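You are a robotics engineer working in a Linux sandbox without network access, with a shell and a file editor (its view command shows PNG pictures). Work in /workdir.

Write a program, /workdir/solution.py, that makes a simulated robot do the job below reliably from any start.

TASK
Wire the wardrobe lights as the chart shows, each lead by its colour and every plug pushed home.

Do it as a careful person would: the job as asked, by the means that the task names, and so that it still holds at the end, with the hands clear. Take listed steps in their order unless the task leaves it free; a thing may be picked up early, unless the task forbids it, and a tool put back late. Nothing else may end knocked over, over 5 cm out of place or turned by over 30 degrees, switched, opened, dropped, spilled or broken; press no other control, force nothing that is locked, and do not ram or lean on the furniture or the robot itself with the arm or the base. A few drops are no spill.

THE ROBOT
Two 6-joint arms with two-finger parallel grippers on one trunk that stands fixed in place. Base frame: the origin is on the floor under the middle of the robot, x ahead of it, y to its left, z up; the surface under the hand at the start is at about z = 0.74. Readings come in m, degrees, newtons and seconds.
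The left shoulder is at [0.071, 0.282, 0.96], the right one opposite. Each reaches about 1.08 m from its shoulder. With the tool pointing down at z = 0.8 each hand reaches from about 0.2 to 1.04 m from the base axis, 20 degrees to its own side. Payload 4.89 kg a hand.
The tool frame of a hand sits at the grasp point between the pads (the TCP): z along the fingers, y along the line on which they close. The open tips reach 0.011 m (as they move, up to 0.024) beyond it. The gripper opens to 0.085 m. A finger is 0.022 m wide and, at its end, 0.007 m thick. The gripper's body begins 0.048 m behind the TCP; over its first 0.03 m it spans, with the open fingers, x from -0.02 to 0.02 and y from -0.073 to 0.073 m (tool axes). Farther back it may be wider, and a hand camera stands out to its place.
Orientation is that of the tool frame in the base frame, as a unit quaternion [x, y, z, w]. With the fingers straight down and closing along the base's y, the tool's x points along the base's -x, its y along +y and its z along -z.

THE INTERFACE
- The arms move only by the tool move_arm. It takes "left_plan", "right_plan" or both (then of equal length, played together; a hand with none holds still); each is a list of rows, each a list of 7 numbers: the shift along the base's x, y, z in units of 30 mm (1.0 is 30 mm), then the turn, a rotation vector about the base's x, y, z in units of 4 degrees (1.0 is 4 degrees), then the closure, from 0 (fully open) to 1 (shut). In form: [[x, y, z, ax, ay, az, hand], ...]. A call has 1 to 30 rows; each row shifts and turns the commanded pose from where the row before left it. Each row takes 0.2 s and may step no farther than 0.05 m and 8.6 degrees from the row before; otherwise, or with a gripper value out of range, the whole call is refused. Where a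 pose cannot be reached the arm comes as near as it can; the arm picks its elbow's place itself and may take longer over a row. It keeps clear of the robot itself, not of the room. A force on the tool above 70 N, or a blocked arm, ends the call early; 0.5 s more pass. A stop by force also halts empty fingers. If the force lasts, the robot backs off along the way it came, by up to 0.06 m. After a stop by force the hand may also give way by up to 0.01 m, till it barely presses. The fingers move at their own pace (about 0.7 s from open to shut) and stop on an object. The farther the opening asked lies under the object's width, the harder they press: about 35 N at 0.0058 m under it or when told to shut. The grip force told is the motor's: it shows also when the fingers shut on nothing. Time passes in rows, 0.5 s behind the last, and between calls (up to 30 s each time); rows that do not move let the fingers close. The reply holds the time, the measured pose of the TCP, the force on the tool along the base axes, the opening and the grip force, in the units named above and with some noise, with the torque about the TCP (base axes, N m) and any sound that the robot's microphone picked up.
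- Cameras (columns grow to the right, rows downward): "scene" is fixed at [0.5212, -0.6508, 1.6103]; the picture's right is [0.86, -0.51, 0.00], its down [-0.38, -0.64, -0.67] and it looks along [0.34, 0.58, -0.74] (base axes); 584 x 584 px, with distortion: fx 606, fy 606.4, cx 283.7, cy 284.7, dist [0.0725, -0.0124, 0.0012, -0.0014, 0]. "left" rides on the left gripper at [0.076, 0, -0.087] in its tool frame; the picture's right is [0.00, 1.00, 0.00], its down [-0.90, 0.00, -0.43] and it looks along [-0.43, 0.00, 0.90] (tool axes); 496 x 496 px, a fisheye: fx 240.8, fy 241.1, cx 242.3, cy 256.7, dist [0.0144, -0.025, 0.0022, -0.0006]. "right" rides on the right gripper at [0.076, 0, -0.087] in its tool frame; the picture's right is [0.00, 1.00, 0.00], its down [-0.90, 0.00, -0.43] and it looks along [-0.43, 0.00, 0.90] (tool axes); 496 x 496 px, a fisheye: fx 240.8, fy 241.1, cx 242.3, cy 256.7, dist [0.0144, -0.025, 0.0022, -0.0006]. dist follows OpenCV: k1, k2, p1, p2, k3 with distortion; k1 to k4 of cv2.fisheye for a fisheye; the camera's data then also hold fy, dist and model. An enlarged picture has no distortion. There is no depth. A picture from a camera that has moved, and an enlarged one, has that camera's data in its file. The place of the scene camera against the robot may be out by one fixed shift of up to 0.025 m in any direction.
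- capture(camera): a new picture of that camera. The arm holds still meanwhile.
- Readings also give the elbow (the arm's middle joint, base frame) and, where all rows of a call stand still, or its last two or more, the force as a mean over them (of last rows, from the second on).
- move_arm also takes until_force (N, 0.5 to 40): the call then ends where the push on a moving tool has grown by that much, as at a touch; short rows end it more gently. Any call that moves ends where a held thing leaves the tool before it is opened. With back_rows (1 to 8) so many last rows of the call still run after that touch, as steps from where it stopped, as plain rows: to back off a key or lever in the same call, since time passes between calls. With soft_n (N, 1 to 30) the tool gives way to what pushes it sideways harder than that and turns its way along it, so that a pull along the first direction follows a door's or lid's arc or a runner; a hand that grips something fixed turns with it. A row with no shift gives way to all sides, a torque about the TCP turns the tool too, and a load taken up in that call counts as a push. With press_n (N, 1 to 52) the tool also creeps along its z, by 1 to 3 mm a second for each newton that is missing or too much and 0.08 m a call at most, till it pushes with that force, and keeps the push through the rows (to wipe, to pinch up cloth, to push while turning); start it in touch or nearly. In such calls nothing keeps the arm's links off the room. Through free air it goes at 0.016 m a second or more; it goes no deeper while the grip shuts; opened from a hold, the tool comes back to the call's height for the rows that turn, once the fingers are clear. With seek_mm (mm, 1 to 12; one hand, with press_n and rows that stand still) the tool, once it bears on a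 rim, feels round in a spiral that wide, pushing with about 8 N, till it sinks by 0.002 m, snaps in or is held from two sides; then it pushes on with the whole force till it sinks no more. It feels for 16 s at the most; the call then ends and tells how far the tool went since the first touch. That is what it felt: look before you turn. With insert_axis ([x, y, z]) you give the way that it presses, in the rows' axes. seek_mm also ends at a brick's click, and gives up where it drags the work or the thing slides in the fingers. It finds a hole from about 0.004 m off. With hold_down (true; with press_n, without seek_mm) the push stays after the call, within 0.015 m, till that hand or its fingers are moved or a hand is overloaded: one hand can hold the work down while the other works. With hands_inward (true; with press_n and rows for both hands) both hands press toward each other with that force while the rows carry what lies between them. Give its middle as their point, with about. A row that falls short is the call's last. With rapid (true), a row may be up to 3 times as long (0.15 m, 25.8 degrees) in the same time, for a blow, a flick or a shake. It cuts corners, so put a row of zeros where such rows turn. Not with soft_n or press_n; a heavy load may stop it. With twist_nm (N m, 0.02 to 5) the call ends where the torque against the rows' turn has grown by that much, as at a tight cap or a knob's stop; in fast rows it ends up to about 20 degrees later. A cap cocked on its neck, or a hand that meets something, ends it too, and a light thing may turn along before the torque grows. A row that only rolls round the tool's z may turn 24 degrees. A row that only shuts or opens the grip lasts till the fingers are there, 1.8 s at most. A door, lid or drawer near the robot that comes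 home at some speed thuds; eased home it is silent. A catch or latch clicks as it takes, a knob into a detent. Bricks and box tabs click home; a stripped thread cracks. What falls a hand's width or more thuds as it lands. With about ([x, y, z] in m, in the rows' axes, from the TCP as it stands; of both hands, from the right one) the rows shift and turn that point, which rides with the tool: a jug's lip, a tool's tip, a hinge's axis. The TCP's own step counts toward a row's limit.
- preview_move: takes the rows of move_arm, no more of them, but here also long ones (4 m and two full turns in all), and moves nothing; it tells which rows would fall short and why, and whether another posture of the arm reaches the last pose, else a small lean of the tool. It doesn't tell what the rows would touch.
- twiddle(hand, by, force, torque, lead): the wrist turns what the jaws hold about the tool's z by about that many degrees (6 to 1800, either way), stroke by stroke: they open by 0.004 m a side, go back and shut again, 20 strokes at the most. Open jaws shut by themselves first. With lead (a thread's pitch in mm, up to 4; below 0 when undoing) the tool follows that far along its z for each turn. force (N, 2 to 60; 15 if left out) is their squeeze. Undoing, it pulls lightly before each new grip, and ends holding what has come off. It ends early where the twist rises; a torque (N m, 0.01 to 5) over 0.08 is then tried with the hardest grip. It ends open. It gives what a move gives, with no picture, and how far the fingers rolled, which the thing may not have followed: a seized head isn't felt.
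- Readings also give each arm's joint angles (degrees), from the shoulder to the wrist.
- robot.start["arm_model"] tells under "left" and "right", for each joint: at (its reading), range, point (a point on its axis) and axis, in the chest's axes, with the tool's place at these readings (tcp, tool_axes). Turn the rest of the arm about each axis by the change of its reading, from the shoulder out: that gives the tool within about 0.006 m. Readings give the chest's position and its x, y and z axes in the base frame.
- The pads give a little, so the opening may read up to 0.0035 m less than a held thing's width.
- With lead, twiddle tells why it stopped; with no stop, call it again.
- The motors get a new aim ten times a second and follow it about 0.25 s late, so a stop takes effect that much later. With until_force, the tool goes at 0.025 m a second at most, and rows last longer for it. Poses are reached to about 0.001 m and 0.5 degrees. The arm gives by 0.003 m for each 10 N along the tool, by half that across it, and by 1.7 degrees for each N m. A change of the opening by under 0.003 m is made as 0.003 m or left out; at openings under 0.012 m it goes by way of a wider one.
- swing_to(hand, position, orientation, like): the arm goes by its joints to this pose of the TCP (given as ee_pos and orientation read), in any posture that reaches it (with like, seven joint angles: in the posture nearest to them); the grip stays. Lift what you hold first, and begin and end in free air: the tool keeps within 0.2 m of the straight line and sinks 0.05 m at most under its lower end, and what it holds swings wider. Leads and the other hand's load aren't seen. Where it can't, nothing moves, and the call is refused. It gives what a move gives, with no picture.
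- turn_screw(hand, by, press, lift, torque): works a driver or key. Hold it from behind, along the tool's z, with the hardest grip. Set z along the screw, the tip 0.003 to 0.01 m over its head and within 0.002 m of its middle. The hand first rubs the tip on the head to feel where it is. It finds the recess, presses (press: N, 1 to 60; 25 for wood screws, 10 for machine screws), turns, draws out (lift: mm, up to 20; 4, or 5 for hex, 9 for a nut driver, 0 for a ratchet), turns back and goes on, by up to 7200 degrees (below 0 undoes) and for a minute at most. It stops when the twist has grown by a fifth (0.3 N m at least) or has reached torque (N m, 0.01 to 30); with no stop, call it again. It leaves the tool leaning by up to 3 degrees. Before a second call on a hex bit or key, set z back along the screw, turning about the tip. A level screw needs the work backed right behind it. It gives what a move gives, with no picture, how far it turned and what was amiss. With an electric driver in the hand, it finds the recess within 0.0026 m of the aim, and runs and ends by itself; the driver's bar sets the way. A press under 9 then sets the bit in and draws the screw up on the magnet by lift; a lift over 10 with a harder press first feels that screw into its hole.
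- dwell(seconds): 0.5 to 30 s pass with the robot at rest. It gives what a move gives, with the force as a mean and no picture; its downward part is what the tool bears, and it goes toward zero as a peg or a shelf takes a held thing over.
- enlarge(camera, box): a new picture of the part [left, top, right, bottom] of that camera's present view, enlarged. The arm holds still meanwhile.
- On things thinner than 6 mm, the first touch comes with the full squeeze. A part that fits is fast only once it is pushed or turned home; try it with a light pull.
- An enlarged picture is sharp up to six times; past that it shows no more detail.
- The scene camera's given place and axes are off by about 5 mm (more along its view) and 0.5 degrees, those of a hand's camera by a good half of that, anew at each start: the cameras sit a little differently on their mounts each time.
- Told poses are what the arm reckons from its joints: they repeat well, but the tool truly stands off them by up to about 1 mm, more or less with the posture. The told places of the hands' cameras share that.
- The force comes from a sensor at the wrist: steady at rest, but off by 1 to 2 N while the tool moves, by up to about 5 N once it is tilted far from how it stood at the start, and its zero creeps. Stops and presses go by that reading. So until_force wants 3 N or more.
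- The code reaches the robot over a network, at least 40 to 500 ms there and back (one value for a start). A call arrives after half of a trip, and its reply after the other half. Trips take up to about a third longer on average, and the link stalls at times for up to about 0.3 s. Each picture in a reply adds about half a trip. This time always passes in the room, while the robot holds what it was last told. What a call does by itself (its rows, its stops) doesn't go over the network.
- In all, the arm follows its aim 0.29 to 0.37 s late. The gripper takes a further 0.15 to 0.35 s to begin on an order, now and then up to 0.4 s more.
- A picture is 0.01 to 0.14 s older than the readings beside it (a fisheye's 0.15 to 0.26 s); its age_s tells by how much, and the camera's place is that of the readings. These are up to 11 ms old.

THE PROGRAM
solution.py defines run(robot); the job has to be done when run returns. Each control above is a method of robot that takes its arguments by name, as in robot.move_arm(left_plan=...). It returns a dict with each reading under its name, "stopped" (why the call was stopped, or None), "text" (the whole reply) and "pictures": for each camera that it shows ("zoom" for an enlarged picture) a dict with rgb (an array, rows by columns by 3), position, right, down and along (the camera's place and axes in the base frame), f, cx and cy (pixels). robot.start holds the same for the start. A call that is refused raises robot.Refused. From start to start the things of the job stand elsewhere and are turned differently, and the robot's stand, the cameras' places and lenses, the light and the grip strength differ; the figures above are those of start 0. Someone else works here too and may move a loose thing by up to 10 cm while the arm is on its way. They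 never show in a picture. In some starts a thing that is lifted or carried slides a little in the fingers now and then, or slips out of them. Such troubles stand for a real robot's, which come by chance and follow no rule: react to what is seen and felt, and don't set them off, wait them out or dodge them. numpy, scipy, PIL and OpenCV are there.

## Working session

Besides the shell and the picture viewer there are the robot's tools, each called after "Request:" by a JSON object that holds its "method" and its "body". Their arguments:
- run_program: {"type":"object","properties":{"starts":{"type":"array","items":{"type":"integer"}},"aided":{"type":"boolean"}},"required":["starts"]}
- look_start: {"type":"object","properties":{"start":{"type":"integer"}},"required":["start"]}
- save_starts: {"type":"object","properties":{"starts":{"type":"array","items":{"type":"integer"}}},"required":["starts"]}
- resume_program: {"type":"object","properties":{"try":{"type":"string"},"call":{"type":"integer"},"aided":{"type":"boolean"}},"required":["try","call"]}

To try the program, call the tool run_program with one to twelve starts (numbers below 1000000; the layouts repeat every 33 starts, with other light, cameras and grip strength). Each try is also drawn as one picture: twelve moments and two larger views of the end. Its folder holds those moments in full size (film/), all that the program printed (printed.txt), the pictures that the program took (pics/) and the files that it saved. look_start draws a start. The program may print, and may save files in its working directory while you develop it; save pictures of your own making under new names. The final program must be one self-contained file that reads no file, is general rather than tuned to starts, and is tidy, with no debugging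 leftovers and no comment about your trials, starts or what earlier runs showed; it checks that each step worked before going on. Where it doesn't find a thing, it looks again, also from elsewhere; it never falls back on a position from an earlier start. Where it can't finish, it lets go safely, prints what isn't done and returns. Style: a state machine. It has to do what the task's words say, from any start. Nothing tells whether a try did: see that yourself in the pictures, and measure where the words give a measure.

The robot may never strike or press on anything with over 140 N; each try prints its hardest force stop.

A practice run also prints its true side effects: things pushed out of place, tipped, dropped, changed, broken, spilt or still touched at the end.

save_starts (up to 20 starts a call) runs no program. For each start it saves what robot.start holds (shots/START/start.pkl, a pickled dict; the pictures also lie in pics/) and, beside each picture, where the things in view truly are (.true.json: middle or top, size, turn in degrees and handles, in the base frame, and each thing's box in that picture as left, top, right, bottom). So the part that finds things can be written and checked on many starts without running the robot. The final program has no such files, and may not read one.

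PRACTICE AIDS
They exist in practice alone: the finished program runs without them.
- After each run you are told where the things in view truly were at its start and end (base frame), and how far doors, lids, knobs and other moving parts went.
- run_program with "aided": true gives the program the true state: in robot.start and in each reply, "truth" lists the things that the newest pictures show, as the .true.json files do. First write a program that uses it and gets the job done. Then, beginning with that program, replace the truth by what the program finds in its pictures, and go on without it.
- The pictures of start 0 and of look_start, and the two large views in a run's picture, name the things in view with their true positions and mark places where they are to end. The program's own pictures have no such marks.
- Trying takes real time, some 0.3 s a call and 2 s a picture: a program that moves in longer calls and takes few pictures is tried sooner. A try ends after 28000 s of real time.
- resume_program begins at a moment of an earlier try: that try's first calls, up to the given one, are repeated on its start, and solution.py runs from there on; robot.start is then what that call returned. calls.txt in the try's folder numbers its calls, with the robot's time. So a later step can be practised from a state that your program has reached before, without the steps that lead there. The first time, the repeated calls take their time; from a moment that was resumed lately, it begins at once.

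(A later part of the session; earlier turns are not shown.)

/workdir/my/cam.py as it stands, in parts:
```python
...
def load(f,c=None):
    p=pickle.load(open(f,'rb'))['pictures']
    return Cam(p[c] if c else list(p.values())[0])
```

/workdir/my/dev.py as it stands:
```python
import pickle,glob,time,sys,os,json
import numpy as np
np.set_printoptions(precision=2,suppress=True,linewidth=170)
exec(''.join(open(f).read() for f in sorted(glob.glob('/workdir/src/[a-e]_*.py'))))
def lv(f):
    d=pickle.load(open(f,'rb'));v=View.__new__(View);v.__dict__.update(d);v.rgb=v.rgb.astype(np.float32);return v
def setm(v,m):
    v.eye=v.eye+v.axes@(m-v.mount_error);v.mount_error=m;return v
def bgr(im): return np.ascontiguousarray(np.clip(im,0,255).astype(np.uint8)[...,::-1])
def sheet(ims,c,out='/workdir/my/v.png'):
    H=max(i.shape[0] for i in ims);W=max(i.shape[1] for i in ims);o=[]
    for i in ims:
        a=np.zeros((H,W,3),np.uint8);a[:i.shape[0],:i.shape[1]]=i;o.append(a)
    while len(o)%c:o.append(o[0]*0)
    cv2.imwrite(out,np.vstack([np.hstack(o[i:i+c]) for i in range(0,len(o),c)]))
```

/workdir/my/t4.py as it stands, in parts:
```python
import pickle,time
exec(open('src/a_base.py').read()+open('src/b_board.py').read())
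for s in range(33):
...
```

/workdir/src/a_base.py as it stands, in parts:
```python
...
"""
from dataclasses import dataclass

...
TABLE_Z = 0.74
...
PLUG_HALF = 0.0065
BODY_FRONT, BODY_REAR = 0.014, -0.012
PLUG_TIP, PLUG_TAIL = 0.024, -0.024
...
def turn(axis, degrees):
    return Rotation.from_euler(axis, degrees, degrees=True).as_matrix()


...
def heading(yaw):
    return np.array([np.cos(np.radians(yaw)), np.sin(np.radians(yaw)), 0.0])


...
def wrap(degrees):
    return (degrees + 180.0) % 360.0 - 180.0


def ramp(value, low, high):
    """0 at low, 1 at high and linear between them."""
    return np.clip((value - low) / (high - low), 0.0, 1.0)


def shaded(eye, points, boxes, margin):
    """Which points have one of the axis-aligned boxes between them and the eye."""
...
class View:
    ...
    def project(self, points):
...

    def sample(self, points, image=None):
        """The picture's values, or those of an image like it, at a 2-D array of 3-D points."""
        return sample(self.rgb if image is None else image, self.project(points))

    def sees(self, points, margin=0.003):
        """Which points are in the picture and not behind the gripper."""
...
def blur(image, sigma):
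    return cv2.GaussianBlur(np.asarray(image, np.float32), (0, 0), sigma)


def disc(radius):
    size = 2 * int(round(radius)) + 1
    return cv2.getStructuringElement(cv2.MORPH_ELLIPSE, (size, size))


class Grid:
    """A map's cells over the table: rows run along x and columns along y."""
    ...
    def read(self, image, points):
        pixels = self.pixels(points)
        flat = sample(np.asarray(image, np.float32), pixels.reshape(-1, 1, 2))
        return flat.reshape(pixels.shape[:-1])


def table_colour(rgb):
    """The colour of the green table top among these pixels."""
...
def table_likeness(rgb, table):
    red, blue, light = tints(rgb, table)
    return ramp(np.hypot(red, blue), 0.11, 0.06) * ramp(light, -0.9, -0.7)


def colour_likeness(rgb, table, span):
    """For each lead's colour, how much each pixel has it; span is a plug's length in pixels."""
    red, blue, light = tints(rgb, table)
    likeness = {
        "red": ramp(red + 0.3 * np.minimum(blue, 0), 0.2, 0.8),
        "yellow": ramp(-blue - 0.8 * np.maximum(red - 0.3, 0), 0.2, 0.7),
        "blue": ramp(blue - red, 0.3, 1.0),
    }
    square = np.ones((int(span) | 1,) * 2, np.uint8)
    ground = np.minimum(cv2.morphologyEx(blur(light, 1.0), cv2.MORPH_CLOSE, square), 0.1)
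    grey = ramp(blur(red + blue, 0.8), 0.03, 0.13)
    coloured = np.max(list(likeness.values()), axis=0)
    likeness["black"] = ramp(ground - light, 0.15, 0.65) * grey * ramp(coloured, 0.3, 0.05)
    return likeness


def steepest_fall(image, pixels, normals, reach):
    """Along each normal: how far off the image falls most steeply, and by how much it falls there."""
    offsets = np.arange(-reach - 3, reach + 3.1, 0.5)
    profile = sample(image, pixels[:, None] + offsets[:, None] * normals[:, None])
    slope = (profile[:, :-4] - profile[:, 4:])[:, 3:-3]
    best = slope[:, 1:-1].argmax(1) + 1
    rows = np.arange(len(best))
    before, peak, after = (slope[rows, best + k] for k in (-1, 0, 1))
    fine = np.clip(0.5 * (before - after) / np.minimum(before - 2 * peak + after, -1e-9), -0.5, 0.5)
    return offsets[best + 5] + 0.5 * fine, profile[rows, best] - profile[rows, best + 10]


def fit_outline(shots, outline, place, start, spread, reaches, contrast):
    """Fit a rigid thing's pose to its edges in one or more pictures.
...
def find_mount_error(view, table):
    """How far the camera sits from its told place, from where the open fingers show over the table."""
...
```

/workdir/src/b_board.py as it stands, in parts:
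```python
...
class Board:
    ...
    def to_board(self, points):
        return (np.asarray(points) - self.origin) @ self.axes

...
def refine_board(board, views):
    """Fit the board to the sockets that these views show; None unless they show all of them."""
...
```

View /workdir/my/v.png

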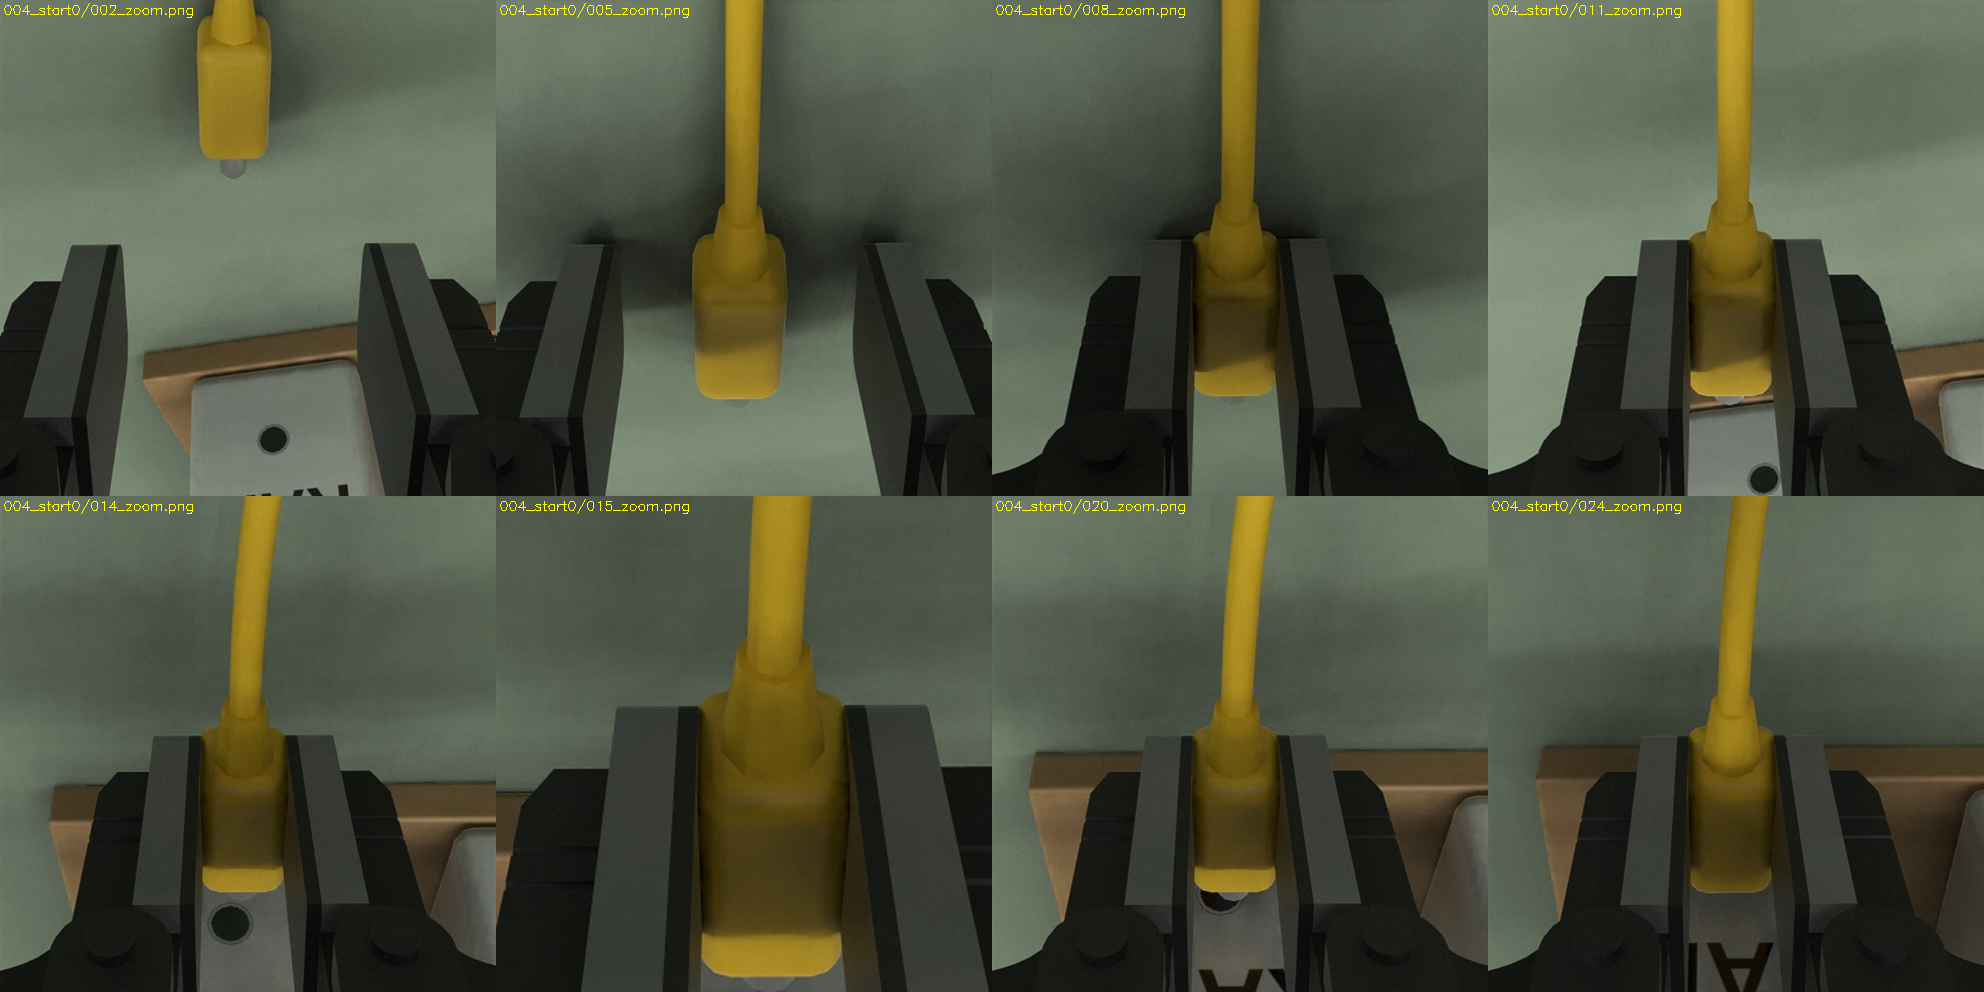

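```bash
cd /workdir && python3 - <<'EOF'
s=open('src/a_base.py').read()
s=s.replace('''    def sample(self, points, image=None):''','''    def scale(self, points):
        """About how many pixels a metre spans at these points."""
        return self.focal[0] / np.linalg.norm(np.asarray(points) - self.eye, axis=-1)

    def sample(self, points, image=None):''')
s=s.replace('''def colour_likeness(rgb, table, span):
    """For each lead's colour, how much each pixel has it; span is a plug's length in pixels."""''','''def colour_likeness(rgb, table, colour, span):
    """How much each pixel has a lead's colour; span is a plug's length in pixels."""''')
s=s.replace('''    square = np.ones((int(span) | 1,) * 2, np.uint8)''','''    if colour in likeness:
        return np.float32(likeness[colour])
    square = np.ones((int(span) | 1,) * 2, np.uint8)''')
s=s.replace('''    likeness["black"] = ramp(ground - light, 0.15, 0.65) * grey * ramp(coloured, 0.3, 0.05)
    return likeness''','''    return np.float32(ramp(ground - light, 0.15, 0.65) * grey * ramp(coloured, 0.3, 0.05))''')
open('src/a_base.py','w').write(s)
EOF
cat > src/c_plugs.py <<'EOF'
# ---------------------------------------------------------------- plugs and cords
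# A plug's pose is (x, y, z, yaw, pitch, roll); its barrel points along its own x.

def rod(start, end, start_radius, end_radius):
    angles = np.radians(np.arange(0, 360, 30))
    ring = np.stack([np.zeros(12), np.cos(angles), np.sin(angles)], 1)
    return np.concatenate([ring * start_radius + [start, 0, 0], ring * end_radius + [end, 0, 0]])


PLUG_SOLIDS = (
    np.array([np.multiply(signs, np.subtract(((BODY_FRONT - BODY_REAR) / 2, PLUG_HALF, PLUG_HALF), bevel))
              + [(BODY_FRONT + BODY_REAR) / 2, 0, 0]
              for signs in product((1, -1), repeat=3) for bevel in 0.001 * (1 - np.eye(3))]),
    rod(BODY_REAR, PLUG_TAIL, 0.0043, 0.0029),
    rod(BODY_FRONT, PLUG_TIP, 0.003, 0.003),
    rod(PLUG_TAIL, PLUG_TAIL - 0.012, 0.003, 0.004),
)


def place_plug(pose, points):
    return np.asarray(points) @ turn("ZYX", pose[3:] * [1, -1, 1]).T + pose[:3]


def plug_outline(view, pose):
    """Points on the outline of a plug's body and sleeve, with their outward normals in the picture."""
    hulls = []
    for solid in PLUG_SOLIDS:
        pixels = view.project(place_plug(pose, solid))
        order = cv2.convexHull(np.float32(pixels), returnPoints=False)[:, 0]
        edges = np.roll(pixels[order], -1, 0) - pixels[order]
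        lengths = np.linalg.norm(edges, axis=1) + 1e-9
        hulls.append((solid[order], pixels[order], edges, lengths, edges[:, ::-1] * [1, -1] / lengths[:, None]))
    step = 0.0015 * view.scale(pose[:3])
    points, normals = [], []
    for index, (corners, pixels, edges, lengths, outward) in enumerate(hulls[:2]):
        ends = np.cumsum(lengths)
        along = np.arange(0, ends[-1], step)
        edge = np.searchsorted(ends, along, side="right")
        part = (1 - (ends[edge] - along) / lengths[edge])[:, None]
        spots, free = pixels[edge] + part * edges[edge], np.ones(len(edge), bool)
        for _, others, _, _, others_outward in hulls[:index] + hulls[index + 1:]:
            free &= ((spots[:, None] - others) * others_outward).sum(-1).max(1) > 0.6 * step
        points.append((corners[edge] + part * (np.roll(corners, -1, 0) - corners)[edge])[free])
        normals.append(outward[edge][free])
    return np.concatenate(points), np.concatenate(normals)


class Sighting:
    """One view's evidence of one lead: where its colour shows, and what the view cannot see."""

    def __init__(self, view, table, colour, board, covers, near):
        self.view, self.board, self.covers = view, board, covers
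        self.image = colour_likeness(view.rgb, table, colour, 0.05 * view.scale(near))
        self.table = np.float32(table_likeness(blur(view.rgb, 1.0), table))

    def open_at(self, points):
        """Which points the view shows, hidden neither by the gripper nor by the things on the board."""
        eye, local = self.board.to_board(self.view.eye), self.board.to_board(points)
        return self.view.sees(points) & ~shaded(eye, local, self.covers, 0.002)

    def thickness(self, points):
        """Half the width of the coloured patch that shows at each point."""
        fine = cv2.resize(self.image, None, fx=2, fy=2, interpolation=cv2.INTER_LINEAR)
        depth = cv2.distanceTransform(np.uint8(fine > 0.5), cv2.DIST_L2, 5) / 2
        return sample(depth, 2 * self.view.project(points) + 0.5) / self.view.scale(points)

    def on_table(self, point):
        ring = point + 0.035 * np.array([[heading(yaw) for yaw in range(0, 360, 10)]])
        seen = self.open_at(ring)
        return seen.sum() >= 8 and self.view.sample(ring, self.table)[seen].mean() > 0.4

    def match_plug(self, point):
        """The pose of a lying plug near the point that matches best, and how well it does."""
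        view, best = self.view, (0.0, None)
        shifts = 0.002 * np.array([(x, y, 0) for x in range(-4, 5) for y in range(-4, 5)])
        offsets = (view.project(point + shifts) - view.project(point))[:, None]
        gap = max(0.002 * view.scale(point), 1.2)
        for yaw in range(-180, 180, 10):
            pose = np.array([*point, yaw, 0.0, 0.0])
            points, normals = plug_outline(view, pose)
            pixels = view.project(place_plug(pose, points)) + offsets
            edge = sample(self.image, pixels - gap * normals) - sample(self.image, pixels + gap * normals)
            arc = [(-0.024 - 0.016 * np.cos(a), 0.016 * np.sin(a), -0.002) for a in np.linspace(-0.7, 0.7, 9)]
            cord = sample(self.image, view.project(place_plug(pose, arc)) + offsets).max(1)
            score = 0.8 * edge.mean(1) + 0.2 * cord
            if score.max() > best[0]:
                best = (score.max(), np.array([*(point + shifts[score.argmax()]), yaw, 0.0, 0.0]))
        return best

    def plugs(self, low, high):
        """The poses of the plugs that lie in this part of the table, the best match first."""
        grid = Grid(low, high, 0.002)
        points = grid.points(self.board.origin[2] + PLUG_HALF)
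        thickness = blur(self.thickness(points) * self.open_at(points), 1.0)
        peaks = (thickness == cv2.dilate(thickness, disc(6))) & (thickness > 0.0036) & (thickness < 0.016)
        spots = [point for point in points[peaks][np.argsort(-thickness[peaks])] if self.on_table(point)]
        found = []
        for score, pose in sorted(map(self.match_plug, spots[:8]), key=lambda match: -match[0]):
            if score > 0.4 and all(np.linalg.norm(pose[:3] - other[:3]) > 0.014 for other in found):
                found.append(pose)
        return found


def fit_plug(sightings, pose, spread):
    """Fit a plug's pose to its outline in the sightings; also gives the share of it that was found."""
    by_view = {sighting.view: sighting for sighting in sightings}

    def outline(view, trial):
        points, normals = plug_outline(view, trial)
        seen = by_view[view].open_at(place_plug(trial, points))
        return points[seen], normals[seen]

    shots = [(sighting.view, blur(sighting.image, 0.8)) for sighting in sightings]
    scale = max(sighting.view.scale(pose[:3]) for sighting in sightings)
    reaches = [max(int(reach * scale), 3) for reach in (0.006, 0.003, 0.0015, 0.001)]
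    return fit_outline(shots, outline, place_plug, pose, spread, reaches, 0.2)


EOF
sed -i 's/^from dataclasses import dataclass$/from dataclasses import dataclass\nfrom enum import Enum, auto\nfrom itertools import product/' src/a_base.py
cat > my/t9.py <<'EOF'
exec(open('my/dev.py').read())
def truth(s):
    th={}
    for c in ['scene','left','right']:
        for t in json.load(open(f'shots/{s}/pics/000_{c}.true.json'))['things']:
            if 'plug' in t['name']: th[tuple(t['centre'])]=t
    return list(th.values())
ims=[]
for D in sorted(glob.glob('runs/007_*')):
    s=int(D.split('start')[1]);T=truth(s)
    V=[lv(f) for f in sorted(glob.glob(D+'/v*.pkl'))];b=Board(*pickle.load(open(D+'/board.pkl','rb')))
    g=Grid((0.6,-0.45),(1.1,0.45),0.005).points(TABLE_Z);ts=[table_colour(v.sample(g)[v.sees(g)]) for v in V[:2]]
    ms=[find_mount_error(V[i],T_)[0] for i,T_ in zip((3,6),ts)]
    b=refine_board(b,[setm(V[i],ms[i//6]) for i in (4,5,7,8)])
    for k,cols in ((0,('red','black')),(1,('yellow','blue'))):
        v=setm(V[k],ms[k])
        for c in cols:
            t=time.time();S=Sighting(v,ts[k],c,b,b.boxes[2:],np.array([.8,.3*(1-2*k),.74]))
            P=S.plugs((0.45,-0.75),(1.25,0.75));o=''
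            for p in P:
                tt=min((x for x in T if x['name'].startswith(c)),key=lambda x:np.linalg.norm(x['centre']-p[:3]))
                o+=f" [{(p[:2]-tt['centre'][:2])*1000} {wrap(p[3]-tt['yaw']-90):.0f} s{S.match_plug(p[:3])[0]:.2f}]"
            print(s,c,o,round(time.time()-t,1))
            if c=='black': ims.append(bgr(np.dstack([S.image]*3)*255))
sheet(ims,4)
EOF
python3 my/t9.py
```

```text
1 red  [[-2.  0.] 0 s0.84] [[-2.  0.] 0 s0.80] 0.4
1 black  [[-2.  0.] 3 s0.59] 0.2
1 yellow  [[-4. -1.] -3 s0.82] [[-3.  0.] -3 s0.78] 0.3
1 blue  [[-4.  1.] -3 s0.59] [[-4.  2.] -3 s0.57] 0.3
13 red  [[-5.  2.] 2 s0.86] [[-4.  1.] 2 s0.79] 0.3
13 black  [[-2.  0.] 6 s0.64] [[-2.  4.] 5 s0.57] 0.3
13 yellow  [[-2. -3.] 2 s0.84] [[-1. -3.] 2 s0.65] 0.3
13 blue  [[ 0. -4.] -4 s0.66] [[ 1. -4.] -4 s0.62] 0.3
14 red  [[-5. -4.] -3 s0.73] [[-2. -3.] 4 s0.70] 0.3
14 black  [[-4. -4.] -1 s0.74] [[ 34. 258.] -172 s0.55] [[274. 252.] 138 s0.50] [[118. 256.] -32 s0.50] [[164. 256.] 168 s0.48] [[100. 258.] -22 s0.47] [[188. 254.] 148 s0.44] [[-2. -4.] -2 s0.42] 0.6
14 yellow  [[-2. -2.] 4 s0.71] [[-2. -2.] 4 s0.66] 0.3
14 blue  [[-5. -1.] 3 s0.54] [[-4. -1.] 3 s0.51] 0.3
16 red  [[-4. -1.] 1 s0.80] 0.2
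16 black  [[-2.  0.] 2 s0.66] [[-4. -1.] 2 s0.60] 0.3
16 yellow  [[-3.  0.] -2 s0.78] [[-1.  1.] -2 s0.72] 0.3
16 blue  [[-4.  2.] -8 s0.65] [[-8.  2.] 2 s0.58] 0.3
20 red  [[-1.  1.] 6 s0.85] [[-1.  1.] 6 s0.82] 0.3
20 black  [[0. 2.] 4 s0.47] [[-1. -2.] -6 s0.40] 0.3
20 yellow  [[-4. -4.] 2 s0.72] [[-3. -3.] -7 s0.65] 0.3
20 blue  [[-3. -3.] -2 s0.61] [[-6. -4.] 1 s0.60] 0.3
24 red  [[-1. -5.] -1 s0.75] [[ 0. -3.] -7 s0.64] 0.3
24 black  [[-168. -272.] 112 s0.70] [[-168.  110.] -78 s0.61] [[0. 0.] 12 s0.51] 0.4
24 yellow  [[ 0. -1.] -2 s0.74] [[ 0. -1.] -1 s0.74] 0.3
24 blue  [[ 1. -3.] -11 s0.55] [[ 3. -6.] -11 s0.49] 0.3
6 red  [[-6. -3.] -3 s0.78] [[-6. -5.] -3 s0.75] 0.3
6 black  [[-168.  276.] -102 s0.57] [[-10.  -4.] 158 s0.56] [[-2. -4.] -12 s0.56] 0.3
6 yellow  [[-3.  0.] 4 s0.79] [[-6.  0.] 4 s0.73] 0.3
6 blue  [[-7.  0.] -3 s0.58] [[-9. -1.] 6 s0.57] 0.3
8 red  [[-5. -3.] 6 s0.77] [[-4. -1.] -4 s0.75] 0.3
8 black  [[-3.  0.] -2 s0.52] [[-3.  0.] 8 s0.47] 0.3
8 yellow  [[-5.  1.] 5 s0.68] [[-5.  0.] -5 s0.53] 0.3
8 blue  [[-9.  4.] 2 s0.46] [[-8.  5.] -8 s0.44] 0.3
```

View /workdir/my/v.png

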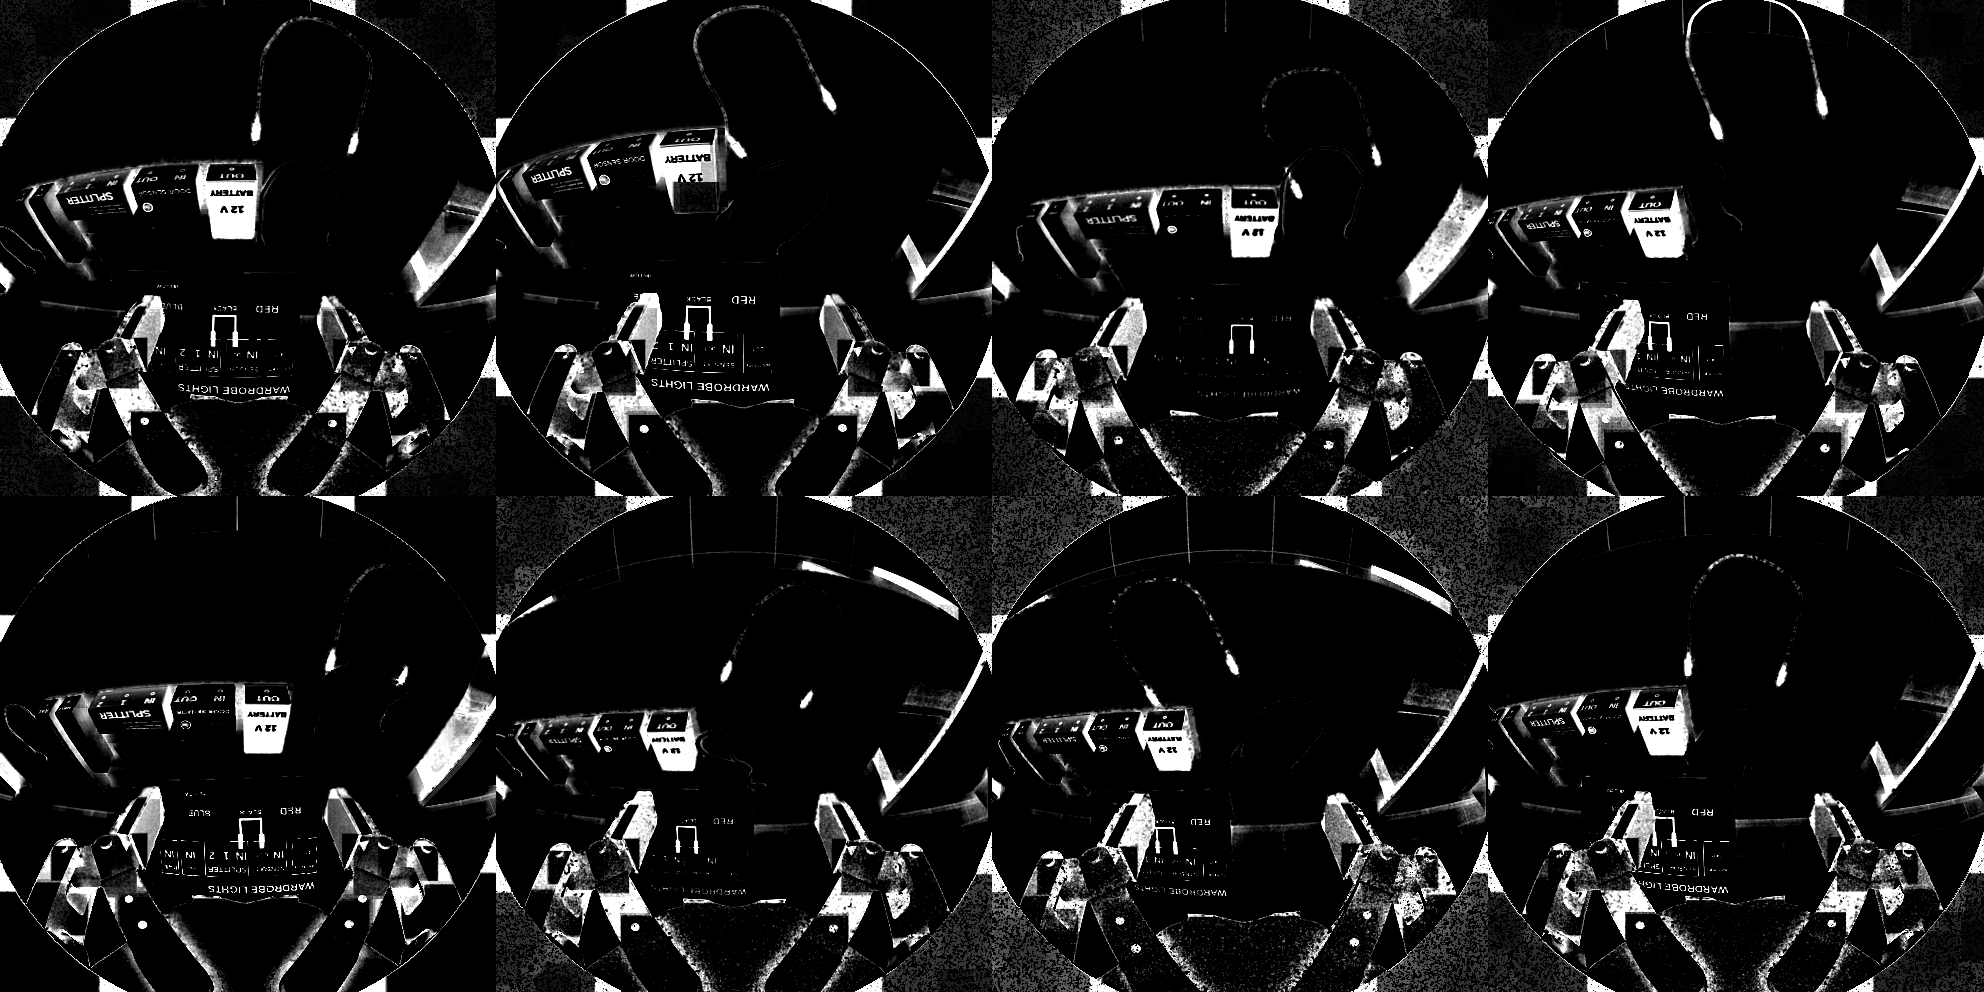

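```bash
cd /workdir && python3 - <<'EOF'
s=open('src/a_base.py').read()
a=s.index("    grey = ramp(blur(red + blue");b=s.index("def steepest_fall")
s=s[:a]+'''    coloured = blur(np.max(list(likeness.values()), axis=0), 1.0)
    return np.float32(ramp(ground - light, 0.2, 0.8) * ramp(coloured, 0.25, 0.05))


'''+s[b:]
open('src/a_base.py','w').write(s)
s=open('src/c_plugs.py').read()
a=s.index("    def on_table");b=s.index("    def match_plug")
s=s[:a]+'''    def on_table(self, points):
        """Which of a map's points the view shows within the outline of the table top."""
        seen = self.open_at(points)
        green = cv2.morphologyEx(np.uint8(seen & (self.view.sample(points, self.table) > 0.5)),
                                 cv2.MORPH_OPEN, disc(7))
        top = np.zeros_like(green)
        if green.any():
            cv2.fillConvexPoly(top, cv2.convexHull(cv2.findNonZero(green)), 1)
        return seen & (top > 0)

'''+s[b:]
s=s.replace("self.thickness(points) * self.open_at(points)","self.thickness(points) * self.on_table(points)")
s=s.replace("spots = [point for point in points[peaks][np.argsort(-thickness[peaks])] if self.on_table(point)]","spots = points[peaks][np.argsort(-thickness[peaks])]")
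open('src/c_plugs.py','w').write(s)
EOF
sed -i 's/P=S.plugs((0.45,-0.75),(1.25,0.75))/P=S.plugs((0.45,-0.75),(b.origin[0]+.34,0.75))/' my/t9.py; python3 my/t9.py | grep -E "black|16 red"
```

```text
1 black  [[-2.  0.] 3 s0.89] [[-2.  1.] 3 s0.88] [[ 324. -876.] 173 s0.61] [[ 206. -358.] -167 s0.57] [[ 346. -878.] 173 s0.58] 0.5
13 black  [[-4.  0.] -5 s0.86] [[-4.  0.] 6 s0.75] [[ 122. -386.] 156 s0.51] 0.3
14 black  [[-2. -4.] -2 s0.85] [[-4. -4.] -1 s0.83] [[  16. -114.] 149 s0.74] [[ 256. -934.] 149 s0.59] [[  38. -116.] 149 s0.67] [[ 154. -400.] 159 s0.50] [[ 210. -934.] 149 s0.49] 0.6
16 red  [[-4. -1.] 1 s0.80] 0.2
16 black  [[-4.  0.] 2 s0.94] [[-4. -1.] 2 s0.87] [[ 406. -954.] 132 s0.58] [[ 252. -426.] 172 s0.52] 0.4
20 black  [[-4.  0.] 4 s0.85] [[-3.  0.] 4 s0.86] [[  80. -138.] 174 s0.68] [[ 308. -946.] 174 s0.59] [[ 274. -946.] -176 s0.57] [[ 250. -946.] -176 s0.57] [[ 204. -424.] -166 s0.51] 0.6
24 black  [[-2. -2.] 2 s0.90] [[-2.  0.] 2 s0.88] [[ 234. -430.] -148 s0.61] [[ 354. -968.] -168 s0.59] [[ 380. -970.] -178 s0.56] 0.5
6 black  [[-4. -4.] -2 s0.88] [[-4. -2.] -2 s0.78] [[ 328. -854.] 138 s0.59] [[ 184. -312.] 168 s0.53] 0.4
8 black  [[-3. -2.] -2 s0.87] [[-3.  0.] -2 s0.85] [[ 193. -378.] -162 s0.66] [[ 351. -902.] 158 s0.57] 0.4
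```

View /workdir/my/v.png

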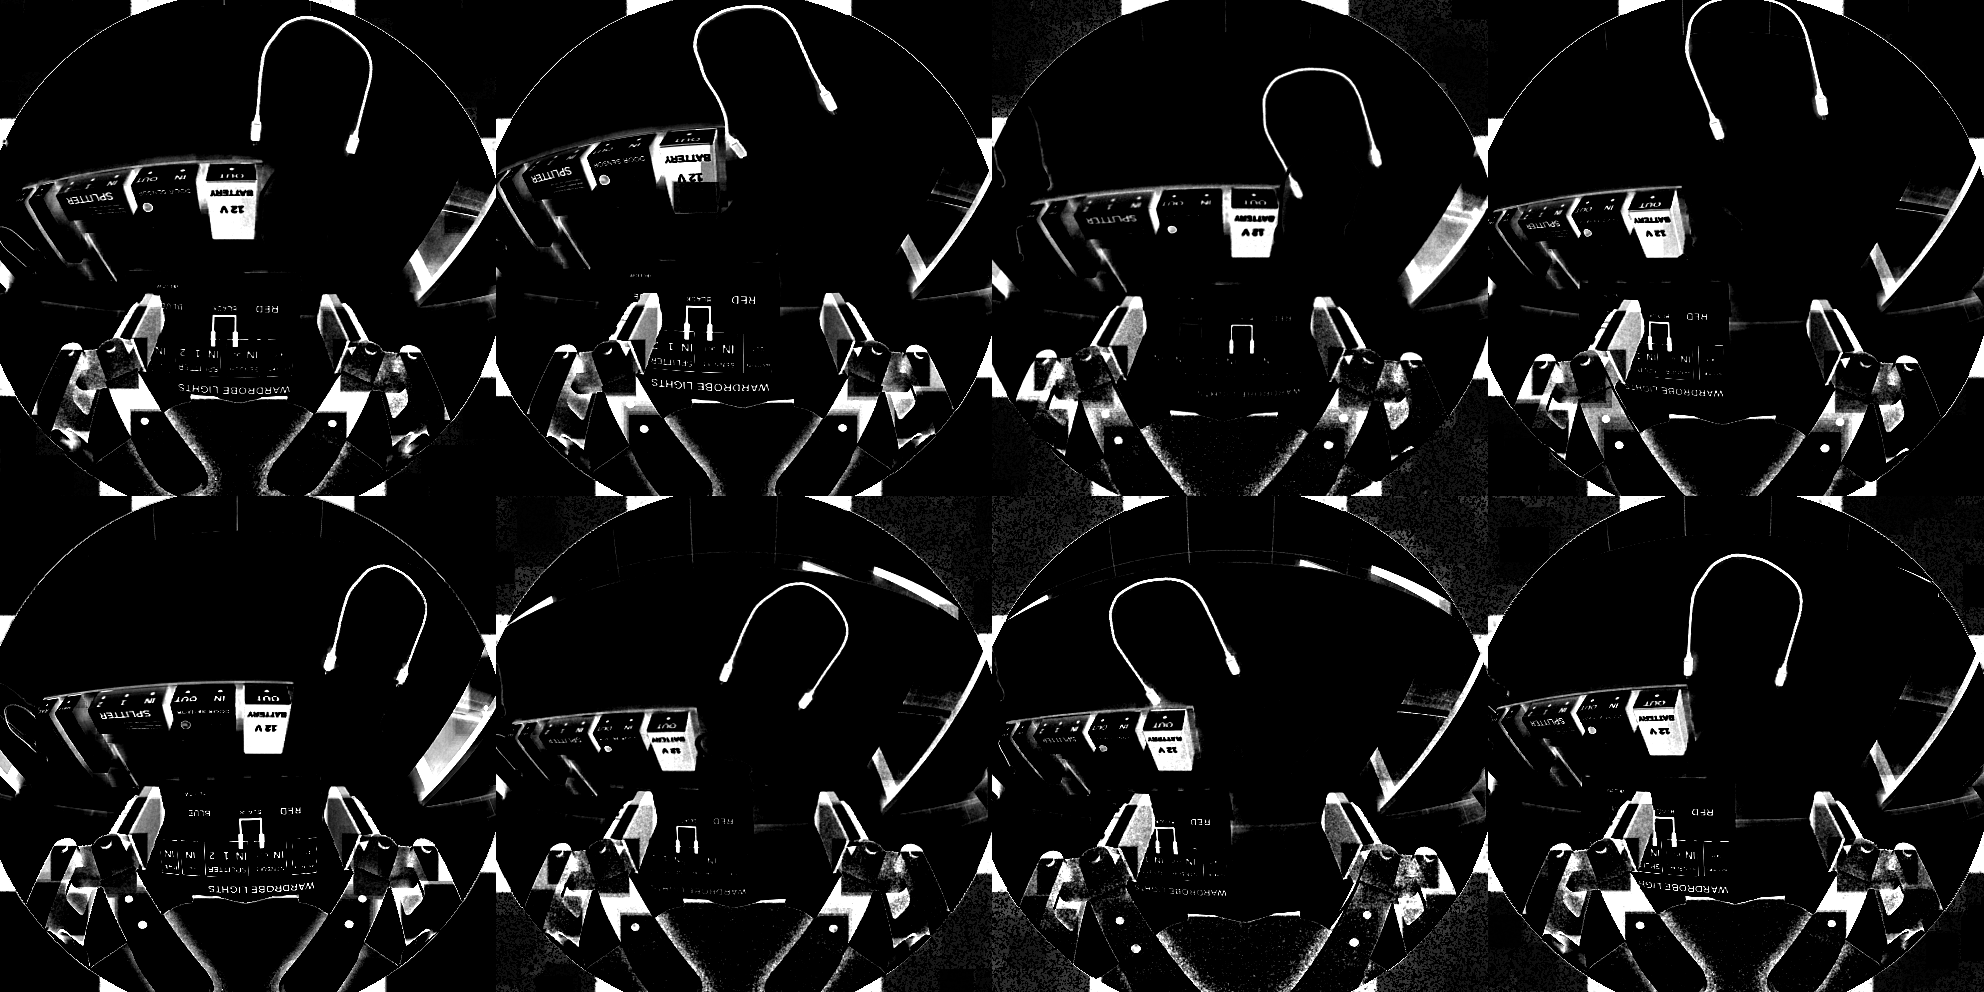

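```bash
cd /workdir && cat runs/006_start0/printed.txt | head -60; head -c 1500 runs/006_start0/calls.txt; python3 - <<'EOF'
import pickle
d=pickle.load(open('shots/0/start.pkl','rb'));print(d.keys());print(d['arm_model']['left'])
EOF
```

```text
l 8.6 [0.6198, 0.3196, 1.0299] [-90.2 -64.5   0.3] F [-3.99, 0.71, 4.03] T [0.49, -0.22, 0.6] w 0.0851 0.0 []
r 10.3 [0.6197, -0.0501, 0.9201] [-0.1  0.   0.3] F [0.34, -0.42, 0.03] T [0.04, 0.03, 0.02] w 0.0295 0.1 []
r 14.6 [0.6198, -0.0499, 0.9202] [89.9 -0.2  0.1] F [0.14, -0.41, 0.35] T [0.09, 0.03, -0.01] w 0.0295 0.0 []
r 17.0 [0.6198, -0.0499, 0.9202] [89.8 -0.2  0.1] F [0.19, -0.48, 0.36] T [0.07, 0.02, -0.01] w 0.0128 0.0 []
r 19.8 [0.6198, -0.0499, 0.9202] [89.8 -0.2  0.1] F [0.2, -0.48, 0.38] T [0.07, 0.03, -0.01] w 0.0848 0.0 []
r 26.2 [0.6198, -0.0497, 0.9202] [-89.9  -0.2  -0. ] F [0.01, -0.21, -0.12] T [0.01, 0.0, -0.01] w 0.0295 0.2 []
1 2.0 s move_arm
2 4.5 s move_arm
3 8.6 s move_arm
4 10.3 s move_arm
5 10.5 s enlarge
6 14.6 s move_arm
7 14.8 s enlarge
8 17.0 s move_arm
9 17.2 s enlarge
10 19.8 s move_arm
11 20.0 s enlarge
12 26.2 s move_arm
13 26.4 s enlarge
14 29.9 s move_arm
15 33.6 s move_arm
16 36.3 s move_arm
17 36.5 s capture
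18 36.8 s enlarge
19 38.5 s move_arm
20 38.7 s capture
21 39.0 s enlarge
22 41.9 s move_arm
23 42.1 s capture
24 42.4 s enlarge
25 45.2 s move_arm
26 45.5 s capture
27 45.8 s enlarge
28 49.0 s move_arm
29 52.3 s move_arm
30 52.5 s capture
31 52.9 s enlarge
32 55.3 s move_arm
33 55.5 s capture
34 55.8 s enlarge
35 58.6 s move_arm
36 58.9 s capture
37 59.2 s enlarge
38 61.6 s move_arm
39 61.8 s capture
40 62.1 s enlarge
dict_keys(['stopped', 'text', 'clock', 'left_ee_pos', 'left_orientation', 'left_wrist_force', 'left_ft_torque', 'left_grip_width', 'left_finger_force', 'left_joint angles', 'left_elbow', 'right_ee_pos', 'right_orientation', 'right_wrist_force', 'right_ft_torque', 'right_grip_width', 'right_finger_force', 'right_joint angles', 'right_elbow', 'chest position', 'chest axes', 'pictures', 'arm_model'])
{'at': [-4.48, -0.66, 0.0, 108.46, 107.75, 90.01, -4.52], 'range': [[-170.0, 170.0], [-95.0, 112.0], [0.0, 0.0], [2.0, 164.0], [-66.0, 273.0], [-170.0, 170.0], [-175.0, 175.0]], 'point': [[0.06, 0.42, 0.0], [0.0708, 0.2824, 0.0], [0.0708, 0.2824, 0.0], [0.0557, 0.4126, 0.425], [0.4278, 0.4418, 0.3051], [0.4377, 0.3152, 0.3051], [0.5373, 0.323, 0.205]], 'axis': [[0.0, 0.0, -1.0], [-0.0782, 0.9969, 0.0], [0.0, 0.0, 0.0], [-0.0782, 0.9969, 0.0], [0.0782, -0.9969, 0.0], [0.9969, 0.0782, -0.001], [0.001, 0.0, 1.0]], 'slides': [False, False, False, False, False, False, False], 'tcp': [0.5372, 0.323, 0.063], 'tool_axes': [[-1.0, 0.0006, 0.001], [0.0006, 1.0, 0.0], [-0.001, 0.0, -1.0]]}
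```

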